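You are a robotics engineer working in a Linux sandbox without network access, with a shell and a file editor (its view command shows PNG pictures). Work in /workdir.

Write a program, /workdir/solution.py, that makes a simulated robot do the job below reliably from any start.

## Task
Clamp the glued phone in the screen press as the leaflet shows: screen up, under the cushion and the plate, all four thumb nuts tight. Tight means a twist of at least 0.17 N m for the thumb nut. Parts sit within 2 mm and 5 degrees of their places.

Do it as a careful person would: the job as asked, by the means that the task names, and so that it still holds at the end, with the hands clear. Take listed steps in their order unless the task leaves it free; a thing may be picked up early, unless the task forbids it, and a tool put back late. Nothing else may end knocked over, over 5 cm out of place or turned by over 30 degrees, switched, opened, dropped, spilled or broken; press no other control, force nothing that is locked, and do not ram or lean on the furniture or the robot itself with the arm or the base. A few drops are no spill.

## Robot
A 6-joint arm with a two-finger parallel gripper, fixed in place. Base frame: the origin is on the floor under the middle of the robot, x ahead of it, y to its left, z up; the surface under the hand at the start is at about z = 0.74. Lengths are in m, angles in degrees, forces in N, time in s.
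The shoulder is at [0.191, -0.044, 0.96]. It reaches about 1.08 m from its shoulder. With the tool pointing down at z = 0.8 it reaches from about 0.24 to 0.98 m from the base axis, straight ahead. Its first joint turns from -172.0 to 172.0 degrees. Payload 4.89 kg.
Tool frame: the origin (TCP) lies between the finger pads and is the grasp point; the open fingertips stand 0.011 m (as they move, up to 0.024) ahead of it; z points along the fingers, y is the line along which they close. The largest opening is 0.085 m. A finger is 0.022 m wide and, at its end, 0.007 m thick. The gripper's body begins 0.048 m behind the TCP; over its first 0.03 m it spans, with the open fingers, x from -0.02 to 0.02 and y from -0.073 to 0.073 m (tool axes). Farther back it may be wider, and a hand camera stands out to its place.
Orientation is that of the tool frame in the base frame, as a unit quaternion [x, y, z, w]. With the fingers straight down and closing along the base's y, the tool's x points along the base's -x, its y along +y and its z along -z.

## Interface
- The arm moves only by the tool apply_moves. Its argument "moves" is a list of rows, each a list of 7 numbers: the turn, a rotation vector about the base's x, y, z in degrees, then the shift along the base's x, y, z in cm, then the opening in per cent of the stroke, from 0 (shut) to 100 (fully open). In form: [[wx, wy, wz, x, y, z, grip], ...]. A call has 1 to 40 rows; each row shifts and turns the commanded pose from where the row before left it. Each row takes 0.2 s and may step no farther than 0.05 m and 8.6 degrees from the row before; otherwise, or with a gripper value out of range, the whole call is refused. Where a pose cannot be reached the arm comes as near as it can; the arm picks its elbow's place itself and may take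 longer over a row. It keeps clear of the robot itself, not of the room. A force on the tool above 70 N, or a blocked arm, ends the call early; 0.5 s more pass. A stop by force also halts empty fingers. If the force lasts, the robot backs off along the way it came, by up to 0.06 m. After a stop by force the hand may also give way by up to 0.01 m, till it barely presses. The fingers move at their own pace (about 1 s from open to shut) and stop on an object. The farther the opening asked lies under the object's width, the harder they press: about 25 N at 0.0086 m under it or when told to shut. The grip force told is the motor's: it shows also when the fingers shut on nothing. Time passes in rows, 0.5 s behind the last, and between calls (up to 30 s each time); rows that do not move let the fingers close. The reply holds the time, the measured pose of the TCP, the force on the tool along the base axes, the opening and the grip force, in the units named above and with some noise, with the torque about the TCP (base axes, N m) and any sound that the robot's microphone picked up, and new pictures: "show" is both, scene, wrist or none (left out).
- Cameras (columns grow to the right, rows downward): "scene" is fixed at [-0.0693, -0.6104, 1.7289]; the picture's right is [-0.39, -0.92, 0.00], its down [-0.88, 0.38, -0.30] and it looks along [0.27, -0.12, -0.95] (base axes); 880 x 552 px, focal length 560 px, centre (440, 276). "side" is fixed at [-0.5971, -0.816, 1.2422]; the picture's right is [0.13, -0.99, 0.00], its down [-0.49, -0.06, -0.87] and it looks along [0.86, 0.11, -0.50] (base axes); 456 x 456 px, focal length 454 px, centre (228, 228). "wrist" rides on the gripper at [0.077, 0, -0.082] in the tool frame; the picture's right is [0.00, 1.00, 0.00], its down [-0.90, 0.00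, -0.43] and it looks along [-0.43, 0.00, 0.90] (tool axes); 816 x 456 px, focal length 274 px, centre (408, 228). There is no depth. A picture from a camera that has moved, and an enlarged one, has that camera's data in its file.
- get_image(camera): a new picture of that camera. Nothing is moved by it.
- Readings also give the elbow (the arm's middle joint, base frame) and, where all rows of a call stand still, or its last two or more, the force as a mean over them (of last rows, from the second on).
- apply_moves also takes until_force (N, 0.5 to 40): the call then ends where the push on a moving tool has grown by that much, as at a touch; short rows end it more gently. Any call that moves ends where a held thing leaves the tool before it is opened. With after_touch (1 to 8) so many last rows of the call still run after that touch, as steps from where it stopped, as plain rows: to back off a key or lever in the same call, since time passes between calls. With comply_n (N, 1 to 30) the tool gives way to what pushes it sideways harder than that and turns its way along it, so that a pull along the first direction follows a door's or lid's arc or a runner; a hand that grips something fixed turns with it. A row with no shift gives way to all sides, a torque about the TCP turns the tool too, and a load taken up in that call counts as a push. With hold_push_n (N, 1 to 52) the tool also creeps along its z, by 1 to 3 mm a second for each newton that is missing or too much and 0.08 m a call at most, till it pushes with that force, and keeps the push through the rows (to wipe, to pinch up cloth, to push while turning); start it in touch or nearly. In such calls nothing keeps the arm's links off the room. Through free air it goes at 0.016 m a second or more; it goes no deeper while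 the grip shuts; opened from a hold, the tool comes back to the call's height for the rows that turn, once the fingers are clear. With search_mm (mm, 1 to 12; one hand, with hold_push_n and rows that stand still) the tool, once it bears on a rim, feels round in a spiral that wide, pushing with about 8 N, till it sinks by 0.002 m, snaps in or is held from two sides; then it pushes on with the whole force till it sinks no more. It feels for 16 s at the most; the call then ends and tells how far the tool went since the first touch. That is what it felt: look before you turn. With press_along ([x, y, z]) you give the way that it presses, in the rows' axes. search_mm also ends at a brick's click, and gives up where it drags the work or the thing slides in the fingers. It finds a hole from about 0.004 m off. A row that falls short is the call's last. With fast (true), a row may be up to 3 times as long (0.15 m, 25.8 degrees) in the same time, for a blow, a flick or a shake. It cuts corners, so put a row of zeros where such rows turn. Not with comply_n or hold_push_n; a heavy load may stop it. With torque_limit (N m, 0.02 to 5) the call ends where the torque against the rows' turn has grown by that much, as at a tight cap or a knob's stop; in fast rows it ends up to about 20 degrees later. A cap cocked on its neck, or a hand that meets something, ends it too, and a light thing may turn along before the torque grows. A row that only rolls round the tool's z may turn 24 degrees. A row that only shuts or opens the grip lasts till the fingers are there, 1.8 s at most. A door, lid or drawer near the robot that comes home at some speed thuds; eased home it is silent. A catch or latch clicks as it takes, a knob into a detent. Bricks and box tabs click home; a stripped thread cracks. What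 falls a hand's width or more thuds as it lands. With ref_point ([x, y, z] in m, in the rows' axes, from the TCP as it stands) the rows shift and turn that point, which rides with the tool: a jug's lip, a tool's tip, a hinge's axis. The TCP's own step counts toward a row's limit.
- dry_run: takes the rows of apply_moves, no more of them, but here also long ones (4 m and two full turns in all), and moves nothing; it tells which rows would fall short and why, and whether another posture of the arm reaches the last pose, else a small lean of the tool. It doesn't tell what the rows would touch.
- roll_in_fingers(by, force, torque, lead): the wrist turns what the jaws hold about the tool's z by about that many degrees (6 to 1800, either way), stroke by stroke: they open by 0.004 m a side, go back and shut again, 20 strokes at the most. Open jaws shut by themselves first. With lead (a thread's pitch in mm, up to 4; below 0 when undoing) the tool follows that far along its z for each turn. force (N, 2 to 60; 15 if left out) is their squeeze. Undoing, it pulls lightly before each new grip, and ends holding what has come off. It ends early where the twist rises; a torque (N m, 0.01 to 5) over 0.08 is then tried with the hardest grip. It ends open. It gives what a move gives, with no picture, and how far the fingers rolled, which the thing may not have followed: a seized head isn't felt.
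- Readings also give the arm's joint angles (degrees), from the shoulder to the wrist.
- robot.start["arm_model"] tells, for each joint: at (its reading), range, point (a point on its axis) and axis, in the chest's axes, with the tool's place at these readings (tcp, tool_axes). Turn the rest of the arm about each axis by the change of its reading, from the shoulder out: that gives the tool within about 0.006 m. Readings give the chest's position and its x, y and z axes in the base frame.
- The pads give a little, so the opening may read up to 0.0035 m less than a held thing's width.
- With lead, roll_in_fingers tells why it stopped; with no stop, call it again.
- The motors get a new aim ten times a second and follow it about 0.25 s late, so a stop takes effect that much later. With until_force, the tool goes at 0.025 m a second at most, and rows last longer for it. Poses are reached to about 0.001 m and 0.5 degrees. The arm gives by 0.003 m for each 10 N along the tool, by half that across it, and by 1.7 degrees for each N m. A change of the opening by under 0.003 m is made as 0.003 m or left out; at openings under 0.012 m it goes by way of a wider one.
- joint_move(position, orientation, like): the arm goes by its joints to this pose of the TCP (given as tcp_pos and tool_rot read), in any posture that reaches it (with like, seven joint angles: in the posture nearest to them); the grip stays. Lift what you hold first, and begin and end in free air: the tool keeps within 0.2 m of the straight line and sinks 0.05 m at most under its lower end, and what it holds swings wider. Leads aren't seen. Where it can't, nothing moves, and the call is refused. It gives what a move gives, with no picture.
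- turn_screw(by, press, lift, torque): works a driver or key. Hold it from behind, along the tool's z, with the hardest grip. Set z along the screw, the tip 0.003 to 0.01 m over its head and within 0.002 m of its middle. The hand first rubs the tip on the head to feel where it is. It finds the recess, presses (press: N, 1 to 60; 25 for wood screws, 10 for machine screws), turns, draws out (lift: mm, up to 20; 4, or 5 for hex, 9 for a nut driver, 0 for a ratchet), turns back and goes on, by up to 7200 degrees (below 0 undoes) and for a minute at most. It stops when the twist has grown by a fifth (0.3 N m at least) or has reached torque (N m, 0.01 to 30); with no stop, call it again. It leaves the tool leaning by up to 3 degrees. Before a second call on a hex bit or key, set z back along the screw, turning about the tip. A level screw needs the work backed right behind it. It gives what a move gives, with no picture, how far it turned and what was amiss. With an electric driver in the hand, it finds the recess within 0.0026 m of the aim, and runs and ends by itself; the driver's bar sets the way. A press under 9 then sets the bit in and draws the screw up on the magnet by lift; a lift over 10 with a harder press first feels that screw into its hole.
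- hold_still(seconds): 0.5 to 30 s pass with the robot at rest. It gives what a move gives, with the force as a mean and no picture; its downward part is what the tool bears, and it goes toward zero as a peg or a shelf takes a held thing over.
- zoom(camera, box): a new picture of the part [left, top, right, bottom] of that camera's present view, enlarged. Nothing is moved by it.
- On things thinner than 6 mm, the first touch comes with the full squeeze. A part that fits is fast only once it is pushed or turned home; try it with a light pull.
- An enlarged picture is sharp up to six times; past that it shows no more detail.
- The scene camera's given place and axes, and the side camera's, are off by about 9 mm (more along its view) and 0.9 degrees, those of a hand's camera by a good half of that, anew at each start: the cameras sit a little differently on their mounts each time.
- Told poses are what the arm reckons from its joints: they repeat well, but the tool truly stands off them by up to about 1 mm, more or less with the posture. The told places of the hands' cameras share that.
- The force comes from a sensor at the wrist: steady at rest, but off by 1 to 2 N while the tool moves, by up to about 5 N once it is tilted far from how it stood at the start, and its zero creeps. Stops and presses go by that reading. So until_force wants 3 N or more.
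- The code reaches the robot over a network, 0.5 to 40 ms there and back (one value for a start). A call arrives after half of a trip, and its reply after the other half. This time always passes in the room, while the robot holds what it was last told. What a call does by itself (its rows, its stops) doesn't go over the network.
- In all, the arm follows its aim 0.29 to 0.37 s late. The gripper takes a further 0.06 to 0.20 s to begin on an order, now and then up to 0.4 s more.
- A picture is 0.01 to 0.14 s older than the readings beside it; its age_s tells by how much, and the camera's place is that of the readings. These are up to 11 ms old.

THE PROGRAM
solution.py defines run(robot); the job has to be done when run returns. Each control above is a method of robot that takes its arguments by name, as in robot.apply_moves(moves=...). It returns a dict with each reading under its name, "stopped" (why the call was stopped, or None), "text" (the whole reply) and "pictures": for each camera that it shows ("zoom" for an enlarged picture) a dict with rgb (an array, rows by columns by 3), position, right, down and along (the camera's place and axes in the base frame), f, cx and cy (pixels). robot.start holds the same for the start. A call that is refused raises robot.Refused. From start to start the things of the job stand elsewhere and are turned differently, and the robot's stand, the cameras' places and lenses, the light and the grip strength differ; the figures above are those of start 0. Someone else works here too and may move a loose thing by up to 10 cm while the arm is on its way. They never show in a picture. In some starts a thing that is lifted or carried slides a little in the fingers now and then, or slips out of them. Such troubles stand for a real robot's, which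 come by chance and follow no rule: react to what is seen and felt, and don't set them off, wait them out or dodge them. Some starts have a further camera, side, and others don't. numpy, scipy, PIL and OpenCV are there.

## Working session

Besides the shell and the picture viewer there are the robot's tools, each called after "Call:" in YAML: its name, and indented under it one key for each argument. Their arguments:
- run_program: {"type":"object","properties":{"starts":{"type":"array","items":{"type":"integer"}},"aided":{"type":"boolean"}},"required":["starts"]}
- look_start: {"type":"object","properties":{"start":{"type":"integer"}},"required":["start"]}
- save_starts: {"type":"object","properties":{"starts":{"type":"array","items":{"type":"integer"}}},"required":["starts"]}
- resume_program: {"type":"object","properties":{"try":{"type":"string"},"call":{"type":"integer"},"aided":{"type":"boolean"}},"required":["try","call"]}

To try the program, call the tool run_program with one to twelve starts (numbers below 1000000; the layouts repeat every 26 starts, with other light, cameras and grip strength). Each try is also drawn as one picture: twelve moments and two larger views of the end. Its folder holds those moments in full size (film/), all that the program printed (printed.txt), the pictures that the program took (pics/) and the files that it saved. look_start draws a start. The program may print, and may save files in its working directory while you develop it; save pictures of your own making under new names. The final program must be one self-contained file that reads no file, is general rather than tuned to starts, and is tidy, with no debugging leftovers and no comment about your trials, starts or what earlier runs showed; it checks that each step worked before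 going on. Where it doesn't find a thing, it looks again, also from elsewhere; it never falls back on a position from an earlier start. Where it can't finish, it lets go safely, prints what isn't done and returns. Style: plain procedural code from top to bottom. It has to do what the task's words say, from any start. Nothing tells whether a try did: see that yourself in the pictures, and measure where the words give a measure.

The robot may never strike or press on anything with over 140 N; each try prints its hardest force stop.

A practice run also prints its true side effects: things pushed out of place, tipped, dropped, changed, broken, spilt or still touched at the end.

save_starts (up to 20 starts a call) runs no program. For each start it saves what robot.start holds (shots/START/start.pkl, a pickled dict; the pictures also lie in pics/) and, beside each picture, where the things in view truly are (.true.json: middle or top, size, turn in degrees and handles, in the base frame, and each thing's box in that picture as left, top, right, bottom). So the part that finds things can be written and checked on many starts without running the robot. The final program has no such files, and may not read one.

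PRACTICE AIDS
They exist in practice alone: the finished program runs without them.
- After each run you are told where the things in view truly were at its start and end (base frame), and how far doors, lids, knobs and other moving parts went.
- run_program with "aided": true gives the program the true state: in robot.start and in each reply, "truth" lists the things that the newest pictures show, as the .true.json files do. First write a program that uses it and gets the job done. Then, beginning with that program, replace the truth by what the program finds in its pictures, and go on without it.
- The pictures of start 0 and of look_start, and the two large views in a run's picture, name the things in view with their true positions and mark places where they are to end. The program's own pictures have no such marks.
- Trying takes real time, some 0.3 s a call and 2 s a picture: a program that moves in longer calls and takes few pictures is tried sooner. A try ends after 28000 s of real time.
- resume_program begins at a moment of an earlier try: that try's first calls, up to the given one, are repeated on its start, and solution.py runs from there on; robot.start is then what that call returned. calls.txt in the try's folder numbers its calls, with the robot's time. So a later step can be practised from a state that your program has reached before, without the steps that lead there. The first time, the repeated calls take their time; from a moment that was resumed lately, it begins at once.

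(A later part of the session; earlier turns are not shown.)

```bash
cd /workdir && cat src/p3.py
```

```text
# --------------------------------------------------------------------- motion

STILL = [np.zeros(6)] * 2


def send(rows, **options):
    """Runs rows of a turn and a shift. Gives why the arm stopped early, if it did."""
    grip = float(np.clip(100 * state["opening"] / STROKE, 0, 100))
    for first in range(0, len(rows), 40):
        moves = [[*map(float, row[:3]), *map(float, 100 * row[3:]), grip] for row in rows[first:first + 40]]
        state["reading"] = state["robot"].apply_moves(moves=moves, **options)
        if state["held"] and not holds(state["held"][0]):
            kind, state["held"] = state["held"][0], None
            note_stray(kind, lying(tool_pose()[0], yaw_of(tool_pose())))
            raise Mishap(f"the {kind} slipped out of the fingers")
        if state["reading"]["stopped"]:
            break
    return state["reading"]["stopped"]


def note_stray(kind, pose):
    """Notes that a part lies near a pose, perhaps aslant or on top of something."""
    state["strays"][kind].insert(0, pose)
    state["seen"][kind].insert(0, pose)


def strayed(kind, pose):
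    return any(apart(pose[0], stray[0]) < 0.18 for stray in state["strays"][kind])


def holds(kind):
    return state["reading"]["gripper_width"] > GRIP_WIDTH[kind] - 0.006


def set_opening(opening):
    state["opening"] = opening
    send(STILL[:1])


def rows_through(poses):
    poses = [tool_pose(), *poses]
    return [np.r_[rotation_between(a[1], b[1]), b[0] - a[0]] for a, b in zip(poses, poses[1:])]


def route(end, pace, bulge=np.zeros(3)):
    """Poses from here to the end, a row apart. The heading turns the way that the last joint allows."""
    start = tool_pose()
    leans = [tipping(-UP, pose[1][:, 2]) for pose in (start, end)]
    headings = [bearing(turned(-lean) @ pose[1][:, 0]) for lean, pose in zip(leans, (start, end))]
    swing, roll = arm_for(end)[:2]
    turn = headings[1] - headings[0]
    turn += 360 * round((wrap(swing - joints()[0]) - (roll - joints()[6]) - turn) / 360)
    length = np.linalg.norm(end[0] - start[0]) + np.pi * np.linalg.norm(bulge)
    count = int(max(length / pace, (abs(turn) + np.linalg.norm(leans[1] - leans[0])) / 8)) + 1
    return [(start[0] + share * (end[0] - start[0]) + np.sin(np.pi * share) * bulge,
             turned(leans[0] + share * (leans[1] - leans[0])) @ tool_axes(headings[0] + share * turn))
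            for share in np.arange(1, count + 1) / count]


def go(end):
    """Moves through free air to a pose, round the boards and the mast if need be, and comes to rest there."""
    pace, middle = 0.03 if state["held"] else 0.045, (end[0] + tool_pose()[0]) / 2
    room = min(0.015, clearance(tool_pose()), clearance(end)) - 0.003
    routes = [route(end, pace, size * way) for size in (0.0, 0.04, 0.08, 0.13, 0.2)
              for way in (inward(middle), direction(bearing(middle - state["hub"])))]
    poses = max(routes, key=lambda way: min(room, *map(leeway, way)))
    for _ in range(3):
        stopped = send(rows_through(poses) + STILL)
        if stopped:
            raise Mishap(f"the arm was stopped: {stopped}")
        here = tool_pose()
        if np.linalg.norm(here[0] - end[0]) < 0.002 and np.linalg.norm(rotation_between(here[1], end[1])) < 2:
            return
        poses = route(end, pace)
    raise Mishap("the arm doesn't reach a pose")


def rise():
    if height_of(tool_pose()) < TRAVEL - 0.004:
        send(rows_through(route(above(tool_pose()), 0.015 if state["held"] else 0.03)))


def travel(end):
    rise()
    go(end)


def feel_towards(end, step, force=4.0):
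    """Moves slowly to a pose. Tells whether the hand met something on the way."""
    return bool(send(rows_through(route(end, step)), until_force=force))


def withdraw():
    """Lifts the hand high over the bench. An elbow that is beside the mast first swings away from it."""
    roll, hub, height = np.clip(joints()[6], -ROLL_LIMIT, ROLL_LIMIT), state["hub"], height_of(tool_pose())
    if joints()[0] < BESIDE_MAST:
        away = hub + turned(UP * (BESIDE_MAST + 5 - joints()[0])) @ (tool_pose()[0] - hub)
        travel(drawn_in(at_height(away, max(height, TRAVEL)), roll))
    travel(drawn_in(at_height(tool_pose()[0], max(height, 0.2)), roll))


def swing_to(swing):
    """Draws the hand in, high over the bench, and turns the first joint to this angle."""
    if height_of(tool_pose()) < 0.19 or joints()[0] < BESIDE_MAST:
        withdraw()
    stations = [[joints()[0], *TUCKED, joints()[6]]]
    if joints()[1] < -45:
        # An arm that is bent over backwards has room to unfold only when it points ahead.
        stations = [[0.0, *joints()[1:]], [0.0, *TUCKED, 0.0]]
    for end in [*stations, [max(swing, -85.0), *TUCKED, 0.0]]:
        start = joints()
        count = int(np.max(np.abs(end - start)[:6]) / 35) + 1
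        for angles in np.linspace(start, end, count + 1)[1:]:
            position, axes = pose_at(angles)
            state["reading"] = state["robot"].joint_move(
                position=position.tolist(), orientation=Rotation.from_matrix(axes).as_quat().tolist(),
                like=angles.tolist())


# -------------------------------------------------------------------- looking

def edges_of(kind):
    return PRESS[len(state["done"])] if kind == "base" else EDGES[kind]


def measure(picture, kind, guess, reach):
    """The pose of a part that lies near the guess, and the share of its edges that agree.
    It keeps the guess's height and tilt unless the picture plainly tells otherwise."""
    edges, loose, flip = edges_of(kind), ANYWHERE, (np.zeros(3), np.eye(3))
    if kind == "nut":
        if on_rim(guess):
            return match_on_rim(picture, guess)
        edges, loose = LOOSE_NUT[0], LEVEL
        if tilt_of(guess) > 90:
            edges, flip = LOOSE_NUT[1], (SIZE["nut"][2] * UP, turned([0, 180, 0]))
    guess = compose(guess, flip)
    flat, share = fit_around(picture, edges, guess, ON_BENCH, reach)
    pose = flat
    for start in (guess, flat) if kind == "base" or strayed(kind, guess) else ():
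        if share < 0.75:
            free, free_share = fit(picture, edges, start, loose, reach)
            # The press is first seen before the camera is calibrated, so it may seem sunk.
            if free_share > share + 0.15 and lift_of(kind, free) > (-0.03 if kind == "base" else -0.01):
                aslant = np.linalg.norm(tipping(flat[1][:, 2], free[1][:, 2])) > 3
                raised = max(height_of(free), height_of(flat)) > 0.003
                pose, share = free if aslant or raised or kind == "base" else flat, free_share
    return compose(pose, flip), share


def measure_nut(guess):
    """Like measure, in an enlarged picture and for a nut that may also lie on its top or its rim."""
    picture, pose, share = wrist_picture(corners("nut", guess)), guess, 0.0
    for tilt, doubt in ((0, 1.0), (180, 0.85), (90, 0.65)):
        if share < doubt:
            posture = tipped(lying(guess[0], 0.0, lift_of("nut", guess)), tilt)
            pose, share = max((pose, share), measure(picture, "nut", posture, 0.004), key=lambda result: result[1])
    on_stud = any(apart(pose[0], stud_place(index)) < 0.012 for index in range(4) if state["heights"][index])
    return pose, 0.0 if on_stud else share


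def leaning(picture, kind, pose, roll):
    """A part rolled up on a long edge from this pose, in the same place of the picture."""
    eye, middle, axes = picture["pose"][0], SIZE[kind][2] * 0.6, pose[1] @ turned([roll, 0, 0])
    ray = pose[0] + middle * UP - eye
    height = pose[0][2] + SIZE[kind][1] * abs(axes[2, 1]) + middle * axes[2, 2]
    return eye + ray * (height - eye[2]) / ray[2] - middle * axes[:, 2], axes


def spot(picture, kind, near):
    """The pose of a part of this kind that a picture from the hand shows near a pose, or None.
    A part that has strayed may also lie on the press or lean on it."""
    best, best_share, rests = None, 0.55, [(0.0, 0)]
    if strayed(kind, near):
        rests += [(0.017, 0), (0.03, 0), (0.044, 0)] + [(0.0, roll) for roll in (35, -35, 62, -62) if kind != "nut"]
    for lift, roll in rests:
        found = sorted(sightings(picture, kind, near[0], 0.14, lift),
                       key=lambda item: 2 * apart(item[1][0], near[0]) - item[0])
        for guess in [pose for _, pose in found[:4]] + [near] * (lift == 0):
            guess = leaning(picture, kind, guess, roll) if roll else guess
            pose, share = measure_nut(guess) if kind == "nut" else measure(picture, kind, guess, 0.009)
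            if share > best_share and (kind in ("base", "nut") or has_own_colour(picture, kind, pose)):
                best, best_share = pose, share
                if share > (0.66 if abs(lift_of(kind, pose)) < 0.003 and lift == roll == 0 else 0.9):
                    return best
    return best


def views_of(kind, pose):
    """Workable tool poses over the part, or as near as can be, that let the hand camera see it; the best first."""
    points = np.array(corners(kind, pose))
    for back in np.arange(0, 0.4, 0.02):
        point = at_height(pose[0] + back * inward(pose[0]), TRAVEL + back / 3)
        turns = (0, 180) if back == 0 and kind != "nut" else range(0, 360, 30)
        views = [view for view in ((point, tool_axes(yaw_of(pose) + turn)) for turn in turns) if workable(view)]
        if views:
            return sorted(views, key=lambda view: effort(view) - 2 * in_view(camera_at(view), points).mean())
    return []


def look_from(view, points=None):
    """A picture from the open hand at this pose."""
    rise()
    state["opening"] = STROKE
    go(view)
    return wrist_picture(points)


def scan_scene(picture, kinds):
    note_clutter(picture)
    for kind in kinds:
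        found = sightings(picture, kind, state["middle"], 0.5)
        state["seen"][kind] = [pose for score, pose in found if score > 0.7 * found[0][0]][:6]


def places_to_look(kind):
    """Where the part was seen last, then where the scene camera shows it as the arm
    moves aside, then where the hand camera shows it from high over the bench."""
    aside = [max(bearing(state["middle"] - state["hub"]) - 18 + turn, -85.0) for turn in (45, -45)]
    for swing in [None, joints()[0], *aside]:
        if swing in aside:
            if clearance(pose_at([swing, *TUCKED, 0.0])) < 0.02:
                continue
            swing_to(swing)
        if swing is not None:
            scan_scene(scene_picture(), [kind])
        while state["seen"][kind]:
            yield state["seen"][kind].pop(0)
    for angle in range(0, 360, 72):
        travel(drawn_in(at_height(state["middle"] + 0.2 * direction(angle), 0.2), 0.0))
        for _, pose in sightings(wrist_picture(), kind, tool_pose()[0], 0.29)[:2]:
            yield pose


def find(kind):
    """Brings the empty hand over such a part and gives the part's pose."""
    tried = []
    for guess in places_to_look(kind):
        views = [view for view in views_of(kind, guess) if not any(
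            apart(guess[0], place) < 0.04 and abs(wrap(yaw_of(view) - heading)) < 100 for place, heading in tried)]
        if not views:
            continue
        tried.append((guess[0], yaw_of(views[0])))
        picture = look_from(views[0])
        note_clutter(picture)
        pose = spot(picture, kind, guess)
        if pose:
            state["seen"][kind] = [other for other in state["seen"][kind] if apart(other[0], pose[0]) > 0.022]
            state["seen"][kind].insert(0, pose)
            return pose
    raise Mishap(f"the {kind} can't be found")


def note_base(pose):
    """Keeps the press's pose, with its studs numbered as before."""
    yaw = yaw_of(pose)
    if state["base"] and abs(wrap(yaw - yaw_of(state["base"]))) > 90:
        yaw += 180
    state["base"] = lying(pose[0], yaw)
    state["seen"]["base"] = [state["base"]]


def view_press(other_side=False):
    """A picture of the place where the press was seen last."""
    views = views_of("base", state["base"])
    if not views:
        raise Mishap("the press is out of reach")
    return look_from(views[-1 if other_side else 0], corners("base", state["base"]))


def look_at_press():
    """Measures the press from above with the empty hand, wherever it now stands."""
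    for _ in range(3):
        pose, share = fit_around(view_press(), edges_of("base"), state["base"], ON_BENCH, 0.006)
        if share > (0.35 if apart(pose[0], state["base"][0]) < 0.002 else 0.6):
            return note_base(pose)
        note_base(find("base"))
    raise Mishap("the press can't be measured")


def calibrate():
    """Finds how the hand camera truly sits, the bench's height and the press's pose, from
    four views of the press and a light touch on its pad."""
    first_guess = state["seen"]["base"][:1]
    note_base(find("base"))
    views = []
    for roll, offset, height in ((0, (0, 0), 0.14), (120, (-0.02, 0.05), 0.1),
                                 (-30, (-0.02, -0.05), 0.1), (-120, (0, 0), 0.1)):
        middle = with_roll(at_height(state["base"][0], height), roll)
        travel(drawn_in(middle[0] + middle[1][:, :2] @ offset, roll))
        picture = wrist_picture(corners("base", state["base"]))
        pose, share = fit_around(picture, EDGES["base"], state["base"], ANYWHERE, 0.009)
        if share < 0.5:
            raise Mishap("the press isn't where it was seen")
        views.append((picture, mark_edges(picture, EDGES["base"], pose, 0.001)))
    solve_mount(views)
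    for guess in first_guess:
        if apart(guess[0], state["base"][0]) < 0.035:
            error = (state["base"][0] - guess[0]) * [1, 1, 0]
            state["scene_error"] = state["scene_error"] + error
            state["boards"] = [(foot + error, *rest) for foot, *rest in state["boards"]]
    touch = drawn_in(at_height(state["base"][0], TRAVEL), joints()[6])
    if apart(touch[0], state["base"][0]) < 0.015:
        state["opening"] = 0.0
        go(touch)
        pad = SEAT["phone"] + finger_length(0.0)
        go((at_height(touch[0], pad + 0.04), touch[1]))
        if feel_towards((at_height(touch[0], pad + 0.008), touch[1]), 0.003) or \
                not feel_towards((at_height(touch[0], pad - 0.008), touch[1]), 0.001):
            raise Mishap("the press's pad isn't at the height where it was seen")
        send(STILL)
        state["bench"] = tool_pose()[0][2] - pad + 0.0003 * state["reading"]["contact_force"][2]
        solve_mount(views)


def solve_mount(views):
    """Fits the camera's seat and the press's pose to all the views at once."""
    base = lying(state["base"][0], yaw_of(state["base"]))

    def base_for(values):
        return nudged(base, np.r_[values[6:8], 0, 0, 0, values[8]])

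    def misfits(values):
        return [edge_misfit(dict(picture, pose=nudged(compose(picture["tool"], state["mount"]), values[:6])),
                            base_for(values), marks) for picture, marks in views]

    values = np.zeros(9)
    for scale in (0.01, 0.002, 0.0006):
        values = solve(lambda trial: np.concatenate(misfits(trial)), values,
                       np.array([0.004] * 3 + [0.009] * 3 + [0.02, 0.02, 0.1]), scale, trust=120)
    if max(np.median(np.abs(errors)) for errors in misfits(values)) > 0.0007:
        raise Mishap("the views of the press don't agree")
    state["mount_error"] = values[:6]
    note_base(base_for(values))
```

```bash
cd /workdir && sed -n 1,330p src/p4.py
```

```text
# ------------------------------------------------------------------- handling

def footprint(kind, pose, margin):
    """Points 5 mm apart that cover the part and a margin round it."""
    x, y = np.meshgrid(*[np.arange(-half - margin, half + margin + 0.001, 0.005) for half in SIZE[kind][:2]])
    return pose[0] + np.stack([x.ravel(), y.ravel()], 1) @ pose[1][:, :2].T


def others_at(points, kind, pose):
    """How much of these points things other than the part itself cover, in square centimetres."""
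    half = np.array(SIZE[kind]) * [1, 1, 0.5]
    offsets = (points - pose[0] - half[2] * pose[1][:, 2]) * [1, 1, 0]
    return 0.25 * np.sum(clutter_at(points) * np.any(np.abs(offsets @ pose[1]) > half + 0.007, 1))


def grip_pose(kind, pose, turn, lean=0.0, along=0.0):
    """The tool pose that holds a part, with its x axis turned so far from the part's; for a nut, from the robot's."""
    length = finger_length(GRIP_WIDTH[kind])
    if kind != "nut":
        # At a part that lies aslant, the low finger's outer corner has to clear the bench.
        height = GRIP_HEIGHT[kind] + 0.007 * abs(pose[1][2, 1] / pose[1][2, 2])
        return compose(pose, (np.array([along, 0, height + length]), tool_axes(turn)))
    # Leaning fingers reach past the rim's middle only as far as their low corner clears the bench.
    axes, spare, (cos, sin, _) = tool_axes(turn, lean), rim_height(tilt_of(pose)) - 0.0015, direction(lean)
    past = np.clip((spare - 0.011 * sin) / cos, 0.002, RIM - GRIP_HEIGHT["nut"])
    aside = max(0.0, 0.011 - (spare - past * cos) / max(sin, 0.01))
    return pose[0] + RIM * pose[1][:, 2] + axes @ [aside, 0, past - length], axes


def opening_for(kind):
    return GRIP_WIDTH[kind] + (0.022 if kind == "plate" else 0.014)


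def has_room(kind, pose, tool):
    """Whether the hand can come down to this pose: clear of the press, and not where it has met something.
    At a part that rests on the press, it has to feel its way over the last stretch."""
    if any(apart(tool[0], bump[0]) < 0.008 and abs(tool[1][:, 1] @ bump[1][:, 1]) > 0.9 for bump in state["bumps"]):
        return False
    resting = lift_of(kind, pose) > 0.005 or 5 < tilt_of(pose) < 45
    return approachable(tool) and not in_press(hand_points(tool, opening_for(kind)) + resting * 0.025 * UP).any()


def grips_for(kind, pose, lean=0):
    """The possible ways to grip a part, each as turn, lean and shift along it."""
    if kind != "nut":
        ways = [(turn, 0.0, along) for turn in (0, 180) for along in (0.0, 0.012, -0.012)[:1 if kind == "plate" else 3]]
    elif on_rim(pose):
        ways = [(bearing(-pose[1][:, 2]), lean, 0.0)]
    else:
        ways = [(turn, lean, 0.0) for turn in range(0, 360, 15)]
    return [way for way in ways if has_room(kind, pose, grip_pose(kind, pose, *way))]


def crowding(kind, pose, tool):
    """How much the press and other things are in the way of the hand at a part."""
    hand = hand_points(tool, opening_for(kind))
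    return others_at(hand[hand[:, 2] < tool[0][2] + 0.022], kind, pose) + 2 * in_press(hand).sum()


def grip_cost(kind, pose, way):
    tool = grip_pose(kind, pose, *way)
    return effort(tool) + crowding(kind, pose, tool) + 60 * abs(way[2])


def pick(kind, pose, ways):
    """Takes hold of a part in the best of these ways and lifts it."""
    way = min(ways, key=lambda option: grip_cost(kind, pose, option))
    rise()
    state["opening"] = opening_for(kind)
    go(above(grip_pose(kind, pose, *way)))
    clear = UP * (SIZE[kind][2] - GRIP_HEIGHT[kind] + 0.012)
    for _ in range(3):
        go(shifted(grip_pose(kind, pose, *way), clear))
        seen, share = measure(wrist_picture(corners(kind, pose)), kind, pose, 0.004)
        if share < 0.5:
            raise Mishap(f"the {kind} is no longer where it was seen")
        moved, pose = apart(seen[0], pose[0]), seen
        if moved < 0.002:
            break
    tool = grip_pose(kind, pose, *way)
    if np.linalg.norm(tool[0] + clear - tool_pose()[0]) > 0.0015:
        go(shifted(tool, clear))
    if feel_towards(tool, 0.002) and tool_pose()[0][2] > tool[0][2] + 0.002:
        state["bumps"].append(tool)
        raise Mishap(f"the fingers met something beside the {kind}")
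    set_opening(0.0)
    if abs(state["reading"]["gripper_width"] - GRIP_WIDTH[kind]) > 0.004:
        raise Mishap(f"the fingers didn't close on the {kind}")
    state["seen"][kind] = [other for other in state["seen"][kind] if apart(other[0], pose[0]) > 0.022]
    position, tilt = compose(invert(tool_pose()), pose)[0], 90 * round(tilt_of(pose) / 90)
    state["held"] = kind, (position * [1, 0, 1], tool_axes(0, way[1]).T @ turned([0, -tilt, 0]))
    rise()


def held_pose():
    return compose(tool_pose(), state["held"][1])


def carrying(pose):
    """The tool pose that puts the held part at a pose."""
    return compose(pose, invert(state["held"][1]))


def check_held(picture):
    """Measures how the part now sits in the fingers."""
    kind, grip = state["held"]
    guess, edges = compose(picture["tool"], grip), EDGES[kind].copy()
    if kind == "cushion":
        edges[:, 1] *= (picture["opening"] - 0.0006) / (2 * SIZE[kind][1])    # it is squashed
    pose, share = fit(picture, edges, guess, NUT_IN_HAND if kind == "nut" else IN_HAND, 0.004)
    if share < 0.6:
        tries = [fit(picture, edges, nudged(guess, np.array([x, 0, z, 0, tip, 0])), 2 * IN_HAND, 0.005)
                 for x in (0, -0.007, 0.007) for z in (0, -0.004) for tip in (0, -0.2, 0.2)]
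        pose, share = max(tries + [(pose, share)], key=lambda result: result[1])
    if share < 0.4:
        raise Mishap(f"the {kind} doesn't sit well in the fingers")
    state["held"] = kind, compose(invert(picture["tool"]), pose)


def let_go():
    kind, state["held"] = state["held"][0], None
    set_opening(GRIP_WIDTH[kind] + (0.02 if kind == "plate" else 0.012))


def put_down():
    """Sets the held part on a free place of the bench, well within reach; a nut as upright as the grip allows."""
    kind, (here, _), heading = state["held"][0], held_pose(), yaw_of(tool_pose())
    rise()
    places = [lying(here + distance * direction(angle), heading + turn) for turn in range(0, 360, 40)
              for distance in np.arange(0, 0.33, 0.04) for angle in range(0, 360, 20 if distance else 360)]
    places.sort(key=lambda place: 10 * apart(place[0], here) + 0.01 * abs(wrap(yaw_of(place) - heading)) +
                0.25 * clutter_at(footprint(kind, place, 0.045 if kind == "nut" else 0.025)).sum())
    for place in (tipped(place, tilt) for tilt in (0, 90, 180) for place in places):
        if approachable(carrying(place)) and crowding(kind, place, carrying(place)) < 1.5 and \
                grips_for(kind, shifted(place, -0.03 * inward(place[0])), TIPPING_LEAN * (tilt_of(place) > 45)):
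            break
    else:
        raise Mishap(f"there is no place to put the {kind} down")
    tool = carrying(place)
    go(above(tool))
    if not feel_towards(shifted(tool, 0.008 * UP), 0.004):
        feel_towards(shifted(tool, -0.004 * UP), 0.001, 3.0)
    let_go()
    state["seen"][kind].insert(0, place)
    rise()


def best_slide(kind, pose, good):
    """The shortest and least cluttered shift that brings a part to a good pose, with some to spare."""
    options, points = [], footprint(kind, pose, 0.01)
    for angle in range(0, 360, 15):
        way = direction(bearing(inward(pose[0])) + angle)
        length = next((length for length in np.arange(0.01, 0.26, 0.02) if good(shifted(pose, length * way))), None)
        if length is not None and good(shifted(pose, (length + 0.025) * way)):
            length += 0.025
            met = sum(others_at(points + gone * way, kind, pose) for gone in np.linspace(0, length, 6)[1:])
            options.append((met + 30 * length, length * way))
    if not options:
        raise Mishap(f"the {kind} can't be brought within reach")
    return min(options, key=lambda option: option[0])[1]


def drag_nearer(kind, pose):
    """Slides a flat part to where it can be gripped: the shut fingers bear lightly on its top."""
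    shift = best_slide(kind, lying(pose[0], yaw_of(pose)), lambda place: grips_for(kind, place))
    top = pose[0] + SIZE[kind][2] * pose[1][:, 2]
    for lean in range(10, 51, 5):
        tools = [(top - axes @ [-0.007, 0, finger_length(0.0)], axes)
                 for axes in (tool_axes(heading, lean) for heading in range(0, 360, 10))]
        tools = [tool for tool in tools if approachable(tool) and approachable(shifted(tool, shift))]
        if tools:
            break
    else:
        raise Mishap(f"the {kind} is out of reach")
    tool = min(tools, key=lambda option: effort(option) + 20 * arm_for(option)[2])
    seen, share = measure(look_from(above(tool), corners(kind, pose)), kind, pose, 0.008)
    if share < 0.5:
        raise Mishap(f"the {kind} is no longer where it was seen")
    tool = shifted(tool, (seen[0] - pose[0]) * [1, 1, 0])
    set_opening(0.0)
    go(shifted(tool, 0.012 * UP))
    if not feel_towards(shifted(tool, -0.012 * UP), 0.001):
        raise Mishap(f"the fingers didn't meet the {kind}")
    rows = STILL + rows_through(route(shifted(tool_pose(), shift), 0.004))
    send(rows, hold_push_n=6, press_along=[0, 0, -1], until_force=25)
    state["seen"][kind] = [shifted(pose, shift)]
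    rise()


def push_off(kind, pose):
    """Pushes a part that leans on the press off it, with the shut fingers behind its high edge.
    Tells whether that could be done."""
    way = direction(bearing(pose[1][:, 2]))
    tip = at_height(pose[0] + (min((corner - pose[0]) @ way for corner in corners(kind, pose)) - 0.014) * way, 0.006)
    for lean in (0, 10, 20):
        tools = [(tip - finger_length(0.0) * axes[:, 2], axes)
                 for axes in (tool_axes(bearing(way), lean), tool_axes(bearing(-way), -lean))]
        tools = [tool for tool in tools if approachable(tool) and approachable(shifted(tool, 0.05 * way))]
        if tools and way @ (pose[0] - state["base"][0]) > 0:
            tool = min(tools, key=effort)
            go(above(tool))
            set_opening(0.0)
            feel_towards(tool, 0.003)
            send([np.r_[0, 0, 0, 0.002 * UP]])
            feel_towards(shifted(tool_pose(), 0.05 * way), 0.003, 9.0)
            note_stray(kind, lying(pose[0] + 0.025 * way, yaw_of(pose)))
            return True
    return False


def move_nut(pose):
    """Sets a nut down in the open. One that has fallen over is taken with the fingers leaning far
    forward and set down with them leaning back, which turns it a quarter of the way round."""
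    for lean in [TIPPING_LEAN] * int(tilt_of(pose) > 45) + [*range(0, 46, 5)]:
        ways = grips_for("nut", pose, lean)
        if ways:
            pick("nut", pose, ways)
            return put_down()
    raise Mishap("the nut is out of reach")


def fetch(kind):
    """Finds a part and picks it up. If need be, it is first brought nearer, into the open or upright."""
    for tries in range(8):
        pose = find(kind)
        ways = grips_for(kind, pose) if tilt_of(pose) < (45 if tries or kind == "nut" else 33) else []
        if ways:
            return pick(kind, pose, ways)
        if kind == "nut":
            move_nut(pose)
        elif tilt_of(pose) < 5 or tries % 3 == 2 or not push_off(kind, pose):
            drag_nearer(kind, pose)
    raise Mishap(f"the {kind} can't be gripped")


# ------------------------------------------------------------------ the press

def press_workable(base):
    """Whether the hand can turn all the way round over each stud."""
    return all(workable(with_roll(compose(base, (np.array([x, y, height]), np.eye(3)))[0], roll))
               for x, y in STUDS for height, roll in ((TRAVEL, -160), (0.07, -80), (0.07, 0), (0.07, 80), (0.07, 160)))


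def ready_press():
    """Slides the press, by a stud or by the plate's handle, till all of its studs can be worked on."""
    for _ in range(5):
        base = state["base"]
        if press_workable(base):
            return
        shift = best_slide("base", base, press_workable)
        if "plate" in state["done"]:
            tools = [grip_pose("plate", shifted(base, SEAT["plate"] * UP), turn) for turn in (0, 180)]
        else:
            stud = max((stud_place(index, 0.038 + finger_length(0.0)) for index in range(4)), key=lambda at: at @ shift)
            tools = [(stud, tool_axes(heading)) for heading in range(0, 360, 30)]
        tools = [tool for tool in tools if approachable(tool) and approachable(shifted(tool, shift))]
        if not tools:
            break
        tool = min(tools, key=effort)
        rise()
        state["opening"] = 0.036
        go(above(tool))
        if feel_towards(tool, 0.003):
            raise Mishap("the fingers met something on the press")
        set_opening(0.0)
        send(rows_through(route(shifted(tool, shift), 0.005)), until_force=35)
        set_opening(0.036)
        note_base(shifted(base, shift))
        look_at_press()
    raise Mishap("the press can't be brought within reach")


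def seat_of(kind, turn=0):
    return lying(state["base"][0], yaw_of(state["base"]) + turn, SEAT[kind])


def lower_onto(seat, entry):
    """Lowers the held part into its seat. Where it catches, the hand pushes lightly, then feels for the way."""
    tool = carrying(seat)
    go(above(tool))
    start = shifted(tool, (entry - height_of(seat) + 0.004) * UP)
    if feel_towards(start, 0.003):
        return False
    feel_towards(shifted(tool, -0.004 * UP), 0.001)
    for options in ({"hold_push_n": 9}, {"hold_push_n": 8, "search_mm": 4}):
        if tool_pose()[0][2] > tool[0][2] + 0.0015:
            send(STILL * 3, **options)
    return tool_pose()[0][2] < tool[0][2] + 0.002


def place(kind):
    """Puts the held part in the press. First a picture from beside the press shows both of them."""
    side = 0.16 if kind == "plate" else 0.12
    for _ in range(3):
        options = [(turn, shifted(above(tool), sign * side * tool[1][:, 1]))
                   for turn, tool in ((turn, carrying(seat_of(kind, turn))) for turn in (0, 180))
                   for sign in (-1, 1) if approachable(tool)]
        options = [option for option in options if workable(option[1])]
        if not options:
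            raise Mishap(f"the {kind} can't be brought over the press")
        turn, view = min(options, key=lambda option: effort(option[1]) + apart(option[1][0], tool_pose()[0]))
        travel(view)
        picture = wrist_picture()
        check_held(picture)
        picture["held"] = kind, compose(picture["tool"], state["held"][1])
        base, share = fit_around(picture, edges_of("base"), state["base"], ON_BENCH, 0.005)
        if share < 0.3:
            raise Mishap("the press has been moved")
        if apart(base[0], state["base"][0]) > 0.0025:
            note_base(base)
        if lower_onto(seat_of(kind, turn), STUD_TOP if kind == "plate" else 0.033):
            return let_go()
    raise Mishap(f"the {kind} doesn't go into the press")


def is_seated(kind):
    """Looks, from both sides if need be, whether the part lies in its place in the press."""
    for other_side in (False, True):
        picture = view_press(other_side)
        base, share = fit_around(picture, PRESS[len(state["done"]) + 1], state["base"], ON_BENCH, 0.006)
        if share > 0.6 and apart(base[0], state["base"][0]) < 0.008:
            note_base(base)
        seat = seat_of(kind)
        pose, share = fit(picture, SEATED[kind], seat, NEAR_SEAT, 0.004)
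        if share > 0.5 and apart(pose[0], seat[0]) < 0.002 and abs(pose[0][2] - seat[0][2]) < 0.003 and \
                np.linalg.norm(rotation_between(pose[1], seat[1])) < 3 and has_own_colour(picture, kind, pose):
            return True
    return False
```

```bash
cd /workdir && sed -n 330,570p src/p4.py
```

```text
    return False


def put_in(kind):
    if not (strayed(kind, state["base"]) and is_seated(kind)):
        ready_press()
        fetch(kind)
        place(kind)
        if not is_seated(kind):
            note_stray(kind, seat_of(kind))
            raise Mishap(f"the {kind} doesn't lie right in the press")
    state["done"].append(kind)


# ------------------------------------------------------------------- the nuts

def over_stud(index, height, roll):
    """The tool pose that grips a nut on this stud, with the nut's underside at this height."""
    grip_height = GRIP_HEIGHT["nut"] + finger_length(GRIP_WIDTH["nut"])
    return with_roll(at_height(state["studs"][index], height + grip_height), roll)


def thread_takes():
    """Turns the held nut on the stud's tip under a light push, then tries it with a light pull."""
    here, axis = tool_pose(), held_pose()[0]
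    turns = [turned(-UP * angle) for angle in np.arange(8, 2 * ROLL_LIMIT + 1, 8)]
    send(rows_through([compose((axis - turn @ axis, turn), here) for turn in turns]), hold_push_n=4)
    send(STILL)
    here = tool_pose()
    feel_towards(shifted(here, 0.012 * UP), 0.001)
    return tool_pose()[0][2] < here[0][2] + 0.005


def start_nut(index):
    """Puts the held nut on a stud and turns it till the thread has taken."""
    for _ in range(3):
        hover = with_roll(stud_place(index, TRAVEL), -ROLL_LIMIT)
        travel(shifted(hover, -0.07 * hover[1][:, 0]))
        check_held(wrist_picture(corners("nut", held_pose())))
        guess = lying(stud_place(index), 0.0)
        stud, share = fit_around(wrist_picture([stud_place(index, STUD_TOP)]), STUD, guess, ON_STUD, 0.0025)
        if share < 0.5:
            raise Mishap("the press has been moved")
        state["studs"][index] = stud[0]
        if lower_onto(lying(stud[0], yaw_of(hover), NUT_ON_TIP), STUD_TOP) and thread_takes():
            state["heights"][index] = NUT_ON_TIP - PITCH / 2
            return let_go()
    raise Mishap("the nut doesn't go onto its stud")


def roll_rows(angle, step=23.5, lead=0.0):
    """Rows that only roll the tool about its own axis, and follow a thread down it."""
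    count = int(abs(angle) / step) + 1
    axis = tool_pose()[1][:, 2]
    return [np.r_[axis, axis * lead / 360] * angle / count] * count


def run_down(index):
    """Spins the nut down its stud, stroke by stroke, till it is just short of the plate."""
    goal = SEAT["nut"] + 0.0002
    while state["heights"][index] > goal + 0.00003:
        height = state["heights"][index]
        send(roll_rows(-ROLL_LIMIT - joints()[6]))
        go(over_stud(index, height, -ROLL_LIMIT))
        set_opening(GRIP_WIDTH["nut"] - 0.005)
        if not holds("nut"):
            raise Mishap("the nut isn't between the fingers")
        start = joints()[6]
        angle = min(ROLL_LIMIT - start, 360 * (height - goal) / PITCH)
        stopped = send(roll_rows(angle, lead=PITCH), torque_limit=FIRM)
        state["heights"][index] = goal if stopped else height - PITCH * (joints()[6] - start) / 360
        release_nut(index)


def reach_nut(index, roll):
    """Brings the open fingers round the nut on this stud. Tells whether there is one."""
    for again in (False, True):
        if again:
            look_at_press()
        rise()
        state["opening"] = GRIP_WIDTH["nut"] + 0.014
        go(with_roll(stud_place(index, TRAVEL), roll))
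        guess = lying(stud_place(index), 0.0, state["heights"][index])
        nut, share = fit_around(wrist_picture(corners("nut", guess)), EDGES["nut"], guess, ON_STUD, 0.004)
        if share > 0.5:
            state["studs"][index] = nut[0]
            tool = over_stud(index, state["heights"][index], roll)
            go(shifted(tool, 0.02 * UP))
            if feel_towards(tool, 0.003):
                raise Mishap("the fingers met something beside a nut")
            return True
    return False


def put_nut_on(index):
    if state["heights"][index] is not None and not reach_nut(index, -ROLL_LIMIT):
        state["heights"][index] = None
    if state["heights"][index] is None:
        look_at_press()
        ready_press()
        fetch("nut")
        start_nut(index)
    run_down(index)


def reach_flats(index, roll):
    """Like reach_nut, at about this roll, but with the pads facing flats of the nut's rim, where they hold best."""
    if not reach_nut(index, roll + (state["rolls"][index] - roll + FLAT / 2) % FLAT - FLAT / 2):
        raise Mishap("a nut isn't on its stud")


def release_nut(index):
    state["rolls"][index] = joints()[6]
    set_opening(GRIP_WIDTH["nut"] + 0.01)


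def twist(index, torque, angle):
    """Turns a nut by the angle at most. Tells whether the twist on it rose to the torque."""
    reach_flats(index, np.clip(joints()[6], FLAT / 2 - ROLL_LIMIT, ROLL_LIMIT - FLAT / 2 - angle))
    unloaded = state["reading"]["torque"][2]
    set_opening(0.0)
    if not holds("nut"):
        raise Mishap("the nut isn't between the fingers")
    growth = torque - np.clip(state["reading"]["torque"][2] - unloaded, -0.06, 0.06)
    stopped = send(roll_rows(angle, 6.1, PITCH), torque_limit=float(growth))
    release_nut(index)
    return "torque" in (stopped or "")


def turn_further(index):
    """Turns a nut on by one flat while the fingertips press the plate down on both sides of it.
    That eases the nut, so it gets tighter than the pads' friction alone could make it."""
    corner = yaw_of(state["base"]) + bearing(np.sign(STUDS[index]))
    roll = arm_for((stud_place(index, TRAVEL), tool_axes(corner + FLAT / 2)))[1]
    reach_flats(index, (roll + 110) % 180 - 110)
    set_opening(GRIP_WIDTH["nut"] + 0.005)
    if not feel_towards(shifted(tool_pose(), -0.008 * UP), 0.001):
        raise Mishap("the fingertips didn't meet the plate")
    set_opening(0.0)
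    send(STILL * 2 + roll_rows(FLAT, 5), hold_push_n=6)
    release_nut(index)


def tighten_nuts():
    """Goes round crosswise, a little at a time, as a nut that gets ahead of the others tilts the plate.
    Once all four are firm, each is turned one flat further and then tried with the twist it has to hold."""
    angle = FLAT
    for _ in range(14):
        firm = [attempt(twist, index, FIRM, angle) for index in range(4)]
        if all(firm):
            break
        angle = min(angle + FLAT * any(firm), 9 * FLAT)
    giving = range(4)
    for _ in range(3):
        for index in giving:
            attempt(turn_further, index)
        giving = [index for index in range(4) if not attempt(twist, index, TIGHT, 2 * FLAT)]
        if not giving:
            return
    raise Mishap("the twist on a nut stays too low")


# -------------------------------------------------------------------- the job

def make_safe():
    """Puts down what the hand holds, or else opens it a little, and lifts it clear."""
    if state["held"]:
        try:
            put_down()
        except Mishap as trouble:
            print(f"Putting a part down failed: {trouble}.")
    if state["held"]:
        feel_towards(shifted(tool_pose(), -height_of(held_pose()) * UP), 0.002)
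        let_go()
    set_opening(min(STROKE, state["reading"]["gripper_width"] + 0.01))
    rise()


def attempt(step, *arguments):
    """Does a step, and does it anew after a mishap; every other time from a fresh look at the press."""
    for tries in range(10):
        try:
            if tries:
                make_safe()
            if tries % 3 == 2:
                state["seen"] = {kind: state["strays"][kind][:1] for kind in SIZE}
            if tries % 2 and step not in (survey, calibrate):
                look_at_press()
            return step(*arguments)
        except (Mishap, state["robot"].Refused) as trouble:
            print(f"Mishap: {trouble}.")
    raise Mishap("it failed ten times")


def begin(robot):
    start = robot.start
    chest = np.array(start["chest position"]), Rotation.from_matrix(np.array(start["chest axes"]).T).as_matrix()
    state.clear()
    state.update(robot=robot, reading=start, chest=chest, hub=chest[0] + chest[1] @ start["arm_model"]["point"][0],
                 bench=0.74, opening=STROKE, held=None, base=None, done=[], seen={}, boards=[],
                 strays={kind: [] for kind in SIZE}, bumps=[],
                 studs=[None] * 4, heights=[None] * 4, rolls=[0.0] * 4,
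                 clutter=np.ones((281, 281), np.float32), mount_error=np.zeros(6), scene_error=np.zeros(3))
    wrist = picture_from(start["pictures"]["wrist"])
    state["lens"] = {key: wrist[key] for key in ("size", "f", "centre")}
    state["mount"] = compose(invert(tool_pose()), wrist["pose"])


def survey():
    scene = scene_picture()
    state["middle"] = scene_middle(scene)
    survey_bench(scene)
    scan_scene(scene, SIZE)
    swing_to(bearing(state["middle"] - state["hub"]) - 18)


def run(robot):
    begin(robot)
    left = ["phone", "cushion", "plate", "nuts put on", "nuts tightened"]
    try:
        attempt(survey)
        attempt(calibrate)
        for kind in ("phone", "cushion", "plate"):
            attempt(put_in, kind)
            left.pop(0)
        for index in range(4):
            attempt(put_nut_on, index)
        left.pop(0)
        tighten_nuts()
        left.pop(0)
    except (Mishap, robot.Refused) as trouble:
        print(f"Giving up: {trouble}.")
    try:
        make_safe()
        withdraw()
    except (Mishap, robot.Refused) as trouble:
        print(f"The hand couldn't be lifted away: {trouble}.")
    print("Not done: " + ", ".join(left) + "." if left else "The phone is clamped and all four nuts are tight.")
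```

```bash
cd /workdir && sed -n 90,135p src/p2.py; cat src/dev.py; cat lg.sh; cat x13.py; cat tw.py; cat mk.sh
```

```text
        def near(r, b, full, none):
            return ramp(np.hypot(red - r, blue - b), none, full)

        grey = ramp(red + blue, 0.14, 0.22) * near(0.17, 0.21, 0.25, 0.35)
        white = near(0.2, 0.16, 0.09, 0.13) * ramp(light, -0.25, -0.1)
        glare = near(0.22, -0.2, 0.32, 0.45) * ramp(red, 0.08, 0.14) * ramp(light, 0.15, 0.3) * (1 - 0.25 * white)
        picture["layers"] = {
            "bench": near(0.0, -0.005, 0.06, 0.10) * ramp(light, -1.3, -1.0),
            "glass": np.maximum(near(0.03, 0.125, 0.06, 0.10) * ramp(light, -0.7, -0.5), 0.8 * white),
            "white": white,
            "dark": grey * ramp(light, -0.15, -0.35),
            "blue": near(-0.54, 0.52, 0.3, 0.45),
            "orange": near(0.68, -0.72, 0.22, 0.32),
            "brass": np.maximum(near(0.37, -0.62, 0.22, 0.32), glare),
            "yellow": ramp(red - blue, 0.35, 0.7),
            "tinted": ramp(red - blue, 0.04, 0.10) * ramp(red, 0.12, 0.2)}
    return picture["layers"]


def top_view(picture, middle, half, cell, height):
    """Grid points on a level plane, which of them are seen, and a function that maps a layer on them."""
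    steps = np.arange(-half, half + cell / 2, cell)
    x, y = np.meshgrid(middle[0] + steps, middle[1] + steps)
    points = np.stack([x, y, np.full_like(x, state["bench"] + height)], -1)
    pixels = np.clip(project(picture, points)[0] - 0.5, -9, 9999).astype(np.float32)
    eye = picture["pose"][0]
    seen = in_view(picture, points) & (np.hypot(x - eye[0], y - eye[1]) < 1.5 * (eye[2] - points[..., 2]))
    return points, seen, lambda layer: cv2.remap(layer, pixels, None, cv2.INTER_LINEAR) * seen


def pattern_for(kind, layers):
    """A part's look from above: the height to view it at, and bands (layer, inner, outer half size)."""
    def around(own):
        return np.maximum(layers["bench"], 0.62 * (1 - np.maximum(own, layers["white"])))

    if kind == "nut":
        return 0.011, [(layers["brass"], (0.003, 0.003), (0.0115, 0.0115)),
                       (around(np.maximum(layers["brass"], layers["orange"])), (0.017, 0.017), (0.026, 0.026))]
    if kind == "plate":
        return 0.02, [(layers["dark"], (0, 0), (0.028, 0.009)),
                      (np.maximum(layers["glass"], 0.6 * (1 - layers["dark"])), (0.033, 0.014), (0.07, 0.042))]
    if kind == "base":
        core = layers[("blue", "dark", "orange", "tinted")[min(len(state["done"]), 3)]]
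        return 0.02, [(np.minimum(1.2 * core, 1), (0, 0), (0.066, 0.028)),
                      (1 - layers["bench"], (0.074, 0.036), (0.088, 0.054)),
                      (around(layers["dark"]), (0.096, 0.062), (0.11, 0.076))]


# ---- dev instrumentation
import functools, pickle, time as _time
_log = open('log.txt', 'w'); _depth = [0]; _n = [0]
def log(*a): print(f"{state.get('reading', {}).get('time_s', 0):7.1f}", '  ' * _depth[0], *a, file=_log, flush=True)
def _f(x):
    if isinstance(x, tuple) and len(x) == 2 and isinstance(x[1], np.ndarray) and x[1].shape == (3, 3):
        t = min(tilt_of(x), 180 - tilt_of(x))
        return f"({x[0][0]:.4f},{x[0][1]:.4f},{x[0][2]:.4f} y{yaw_of(x):.1f} t{t:.1f})"
    if isinstance(x, (tuple, list)): return '[' + ' '.join(map(_f, x[:6])) + ']'
    if isinstance(x, dict): return 'pic' + str(x.get('n', ''))
    if isinstance(x, np.ndarray): return str(np.round(x, 4).tolist()) if x.size < 10 else f'<{len(x)}>'
    if isinstance(x, (float, np.floating)): return f'{x:.4g}'
    return getattr(x, '__name__', str(x))
def _trace(name, enter=True):
    fn = globals()[name]
    @functools.wraps(fn)
    def w(*a, **k):
        if enter: log(name, *map(_f, a))
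        _depth[0] += 1
        try: r = fn(*a, **k)
        except Exception as e:
            log('!!', name, repr(e)[:200]); raise
        finally: _depth[0] -= 1
        if not enter: log(name, *map(_f, a), '->', _f(r))
        elif r is not None: log('<-', _f(r))
        return r
    globals()[name] = w
_fit, _send, _go, _wp, _sm, _ch = fit, send, go, wrist_picture, solve_mount, check_held
def wrist_picture(points=None):
    p = _wp(points); _n[0] += 1; p['n'] = _n[0]
    cv2.imwrite(f'w{_n[0]:03d}.jpg', p['rgb'][..., ::-1].astype(np.uint8), [cv2.IMWRITE_JPEG_QUALITY, 97])
    pickle.dump(({k: v for k, v in p.items() if k != 'rgb'}, {k: v for k, v in state.items() if k not in ('robot', 'reading', 'clutter')}), open(f'w{_n[0]:03d}.pkl', 'wb'))
    return p
def fit(picture, edges, guess, slack, reach):
    pose, share = _fit(picture, edges, guess, slack, reach)
    d = compose(invert(guess), pose)
    log(f"fit w{picture.get('n')} e{len(edges)} s{slack[2]:g} share {share:.2f} d", np.round(d[0] * 1e3, 1), np.round(Rotation.from_matrix(d[1]).as_rotvec(degrees=True), 1), _f(pose))
    return pose, share
def send(rows, **o):
    r = _send(rows, **o); q = state['reading']
    if o or r: log('send', len(rows), o, _f(tool_pose()), 'F', q['contact_force'], 'w', q['gripper_width'], (r or '')[:70])
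    return r
def go(end):
    t = state['reading']['time_s']; c = state.get('calls', 0); _go(end); h = tool_pose()
    log('go', _f(end), 'miss', np.round((h[0] - end[0]) * 1e3, 1), round(float(np.linalg.norm(rotation_between(h[1], end[1]))), 2), f"{state['reading']['time_s'] - t:.1f}s j7 {joints()[6]:.0f} cl {clearance(end):.3f}")
def solve_mount(v):
    _sm(v); log('mount', np.round(state['mount_error'] * 1e3, 2), 'bench', round(state['bench'], 5), _f(state['base']))
def check_held(p):
    _ch(p); log('held', _f(state['held'][1]), 'w', state['reading']['gripper_width'])
for _name in 'survey calibrate swing_to find pick put_down push_off move_nut withdraw drag_nearer ready_press place is_seated put_in start_nut run_down reach_nut put_nut_on twist turn_further make_safe look_at_press lower_onto thread_takes'.split(): _trace(_name)
for _name in 'sightings best_slide spot measure_nut'.split(): _trace(_name, False)
_run = run
def run(robot):
    t = _time.time(); _run(robot); print(f"sim {state['reading']['time_s']:.0f}s real {_time.time() - t:.0f}s pics {_n[0]}")
#!/bin/bash
grep -v -E "^ *[0-9.]* *(fit|sightings)" runs/$1/log.txt | grep -v -E " go |reach_nut|<- True|send " | cut -c1-${2:-160}

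_last = [None] * 4
def ty(fresh=False):
    t = (state['robot'].get_image(camera='wrist') if fresh else state['reading']).get('truth')
    items = t if isinstance(t, list) else t.get('things', t)
    for it in items:
        if 'nut' in it['name']:
            for k in range(4):
                if state['studs'][k] is not None and apart(it['centre'], state['studs'][k]) < .02:
                    v = -it['yaw']
                    _last[k] = v if _last[k] is None else _last[k] + wrap(v - _last[k])
    return '[' + ' '.join('   .' if v is None else f'{v:5.0f}' for v in _last) + ']'
def sample(n):
    A = []
    for k in range(n):
        send(STILL[:1]); q = state['reading']; A.append(q['torque'] + q['contact_force'])
    A = np.array(A); return A[:, 2].mean(), A[:, 2].std(), np.linalg.norm(A[:, 3:].std(0)), A[:, 3:].mean(0)
def rep(tag, n=3, zero=0):
    m, s, f, F = sample(n)
    log(f"{tag:10s} {ty()} T {m - zero:.3f} sd {s:.3f} Fsd {f:.2f} F {np.round(F, 1)} w {state['reading']['gripper_width']} yaw {-yaw_of(tool_pose()):.0f}")
    return m
def watch(n, dt):
    for k in range(n):
        state['reading'] = state['robot'].hold_still(seconds=dt); log('watch     ', ty())
_twist, _tf = twist, turn_further
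def twist(i, t, a):
    r = _twist(i, t, a); log(f'TW {i} {t} {a:.0f} {"HIT" if r else "-  "} {ty()} {_info[0]}'); return r
def turn_further(i):
    _tf(i); log(f'TF {i}             {ty()}')
_info = ['']; _send2 = send
def send(rows, **o):
    j = joints()[6]; g = state['reading']['gripper_force']; r = _send2(rows, **o)
    if 'torque_limit' in o: _info[0] = f"lim {o['torque_limit']:.2f} rolled {joints()[6]-j:.0f} grip {g} T {state['reading']['torque'][2]}"
    return r
def audit():
    for i in range(4):
        reach_flats(i, -60); z = sample(2)[0]; before = ty(); set_opening(0.0); out = []
        for k in range(14):
            send(roll_rows(3, lead=PITCH)); out.append(state['reading']['torque'][2] - z)
        f = sample(3)[2]; release_nut(i)
        log('AUDIT', i, before, '->', ty(), f'max {max(out):.2f} Fsd {f:.2f}')
    rise(); watch(2, 8)
_rd, _tn = run_down, tighten_nuts
_off = {}
def run_down(i):
    state["heights"][i] += _off.pop(i, 0.0); _rd(i)
def tighten_nuts():
    view_press(); ty(True)
    try: _tn()
    finally:
        rise(); watch(2, 8); audit()
_run2 = run
def run(robot):
    j = robot.start["joint angles"]
    for key, off in (((-119.3, 44.1), {0: 0.00036}), ((-112.9, 41.9), {1: -0.0006}), ((-116.8, 42.7), {2: -0.001})):
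        if abs(j[0] - key[0]) < 0.3 and abs(j[1] - key[1]) < 0.3: _off.update(off); print('forced', off)
    _run2(robot)
import pickle,json,sys,time,glob
exec(''.join(open(f'src/p{i}.py').read() for i in (1,2,3,4)))
def load(run,n):
    d,st=pickle.load(open(f'runs/{run}/w{n:03d}.pkl','rb'))
    state.clear(); state.update(strays={k:[] for k in SIZE},bumps=[]); state.update(st); state['reading']={'gripper_width':d['opening']}
    fs=[f for f in sorted(glob.glob(f'runs/{run}/pics/*.png')) if ('wrist' in f or 'zoom' in f) and '/000_' not in f]; d['rgb']=cv2.imread(fs[n-1] if len(fs)==len(glob.glob(f'runs/{run}/w*.pkl')) else f'runs/{run}/w{n:03d}.jpg')[...,::-1].astype(np.float32); d.pop('layers',None); return d
def overlay(pic,edges,pose,reach=.001,im=None):
    if im is None: im=pic['rgb'][...,::-1].astype(np.uint8).copy()
    sm,px,ac,fo,_=mark_edges(pic,edges,pose,reach)
    ex=project(pic,pose[0]+sm@pose[1].T)[0]
    for e,p,f in zip(ex,px,fo):
        cv2.circle(im,tuple(((e-.5)*16).astype(int)),20,(0,255,0) if f else (0,0,255),-1,cv2.LINE_AA,4)
    return im
def show(L,cols=2,sc=1,name='v/a.jpg'):
    L=[cv2.resize(x,(816,456)) for x in L]
    while len(L)%cols: L.append(L[0]*0)
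    im=np.vstack([np.hstack(L[i:i+cols]) for i in range(0,len(L),cols)])
    cv2.imwrite(name,cv2.resize(im,None,fx=sc,fy=sc,interpolation=cv2.INTER_AREA))
def raw(p): return p['rgb'][...,::-1].astype(np.uint8).copy()
#!/bin/sh
cd /workdir
cat src/p1.py src/p2.py src/p3.py src/p4.py > solution.py
[ "$1" = dev ] && cat src/dev.py >> solution.py
[ -n "$2" ] && cat "$2" >> solution.py
python3 -m py_compile solution.py && wc -l solution.py
```

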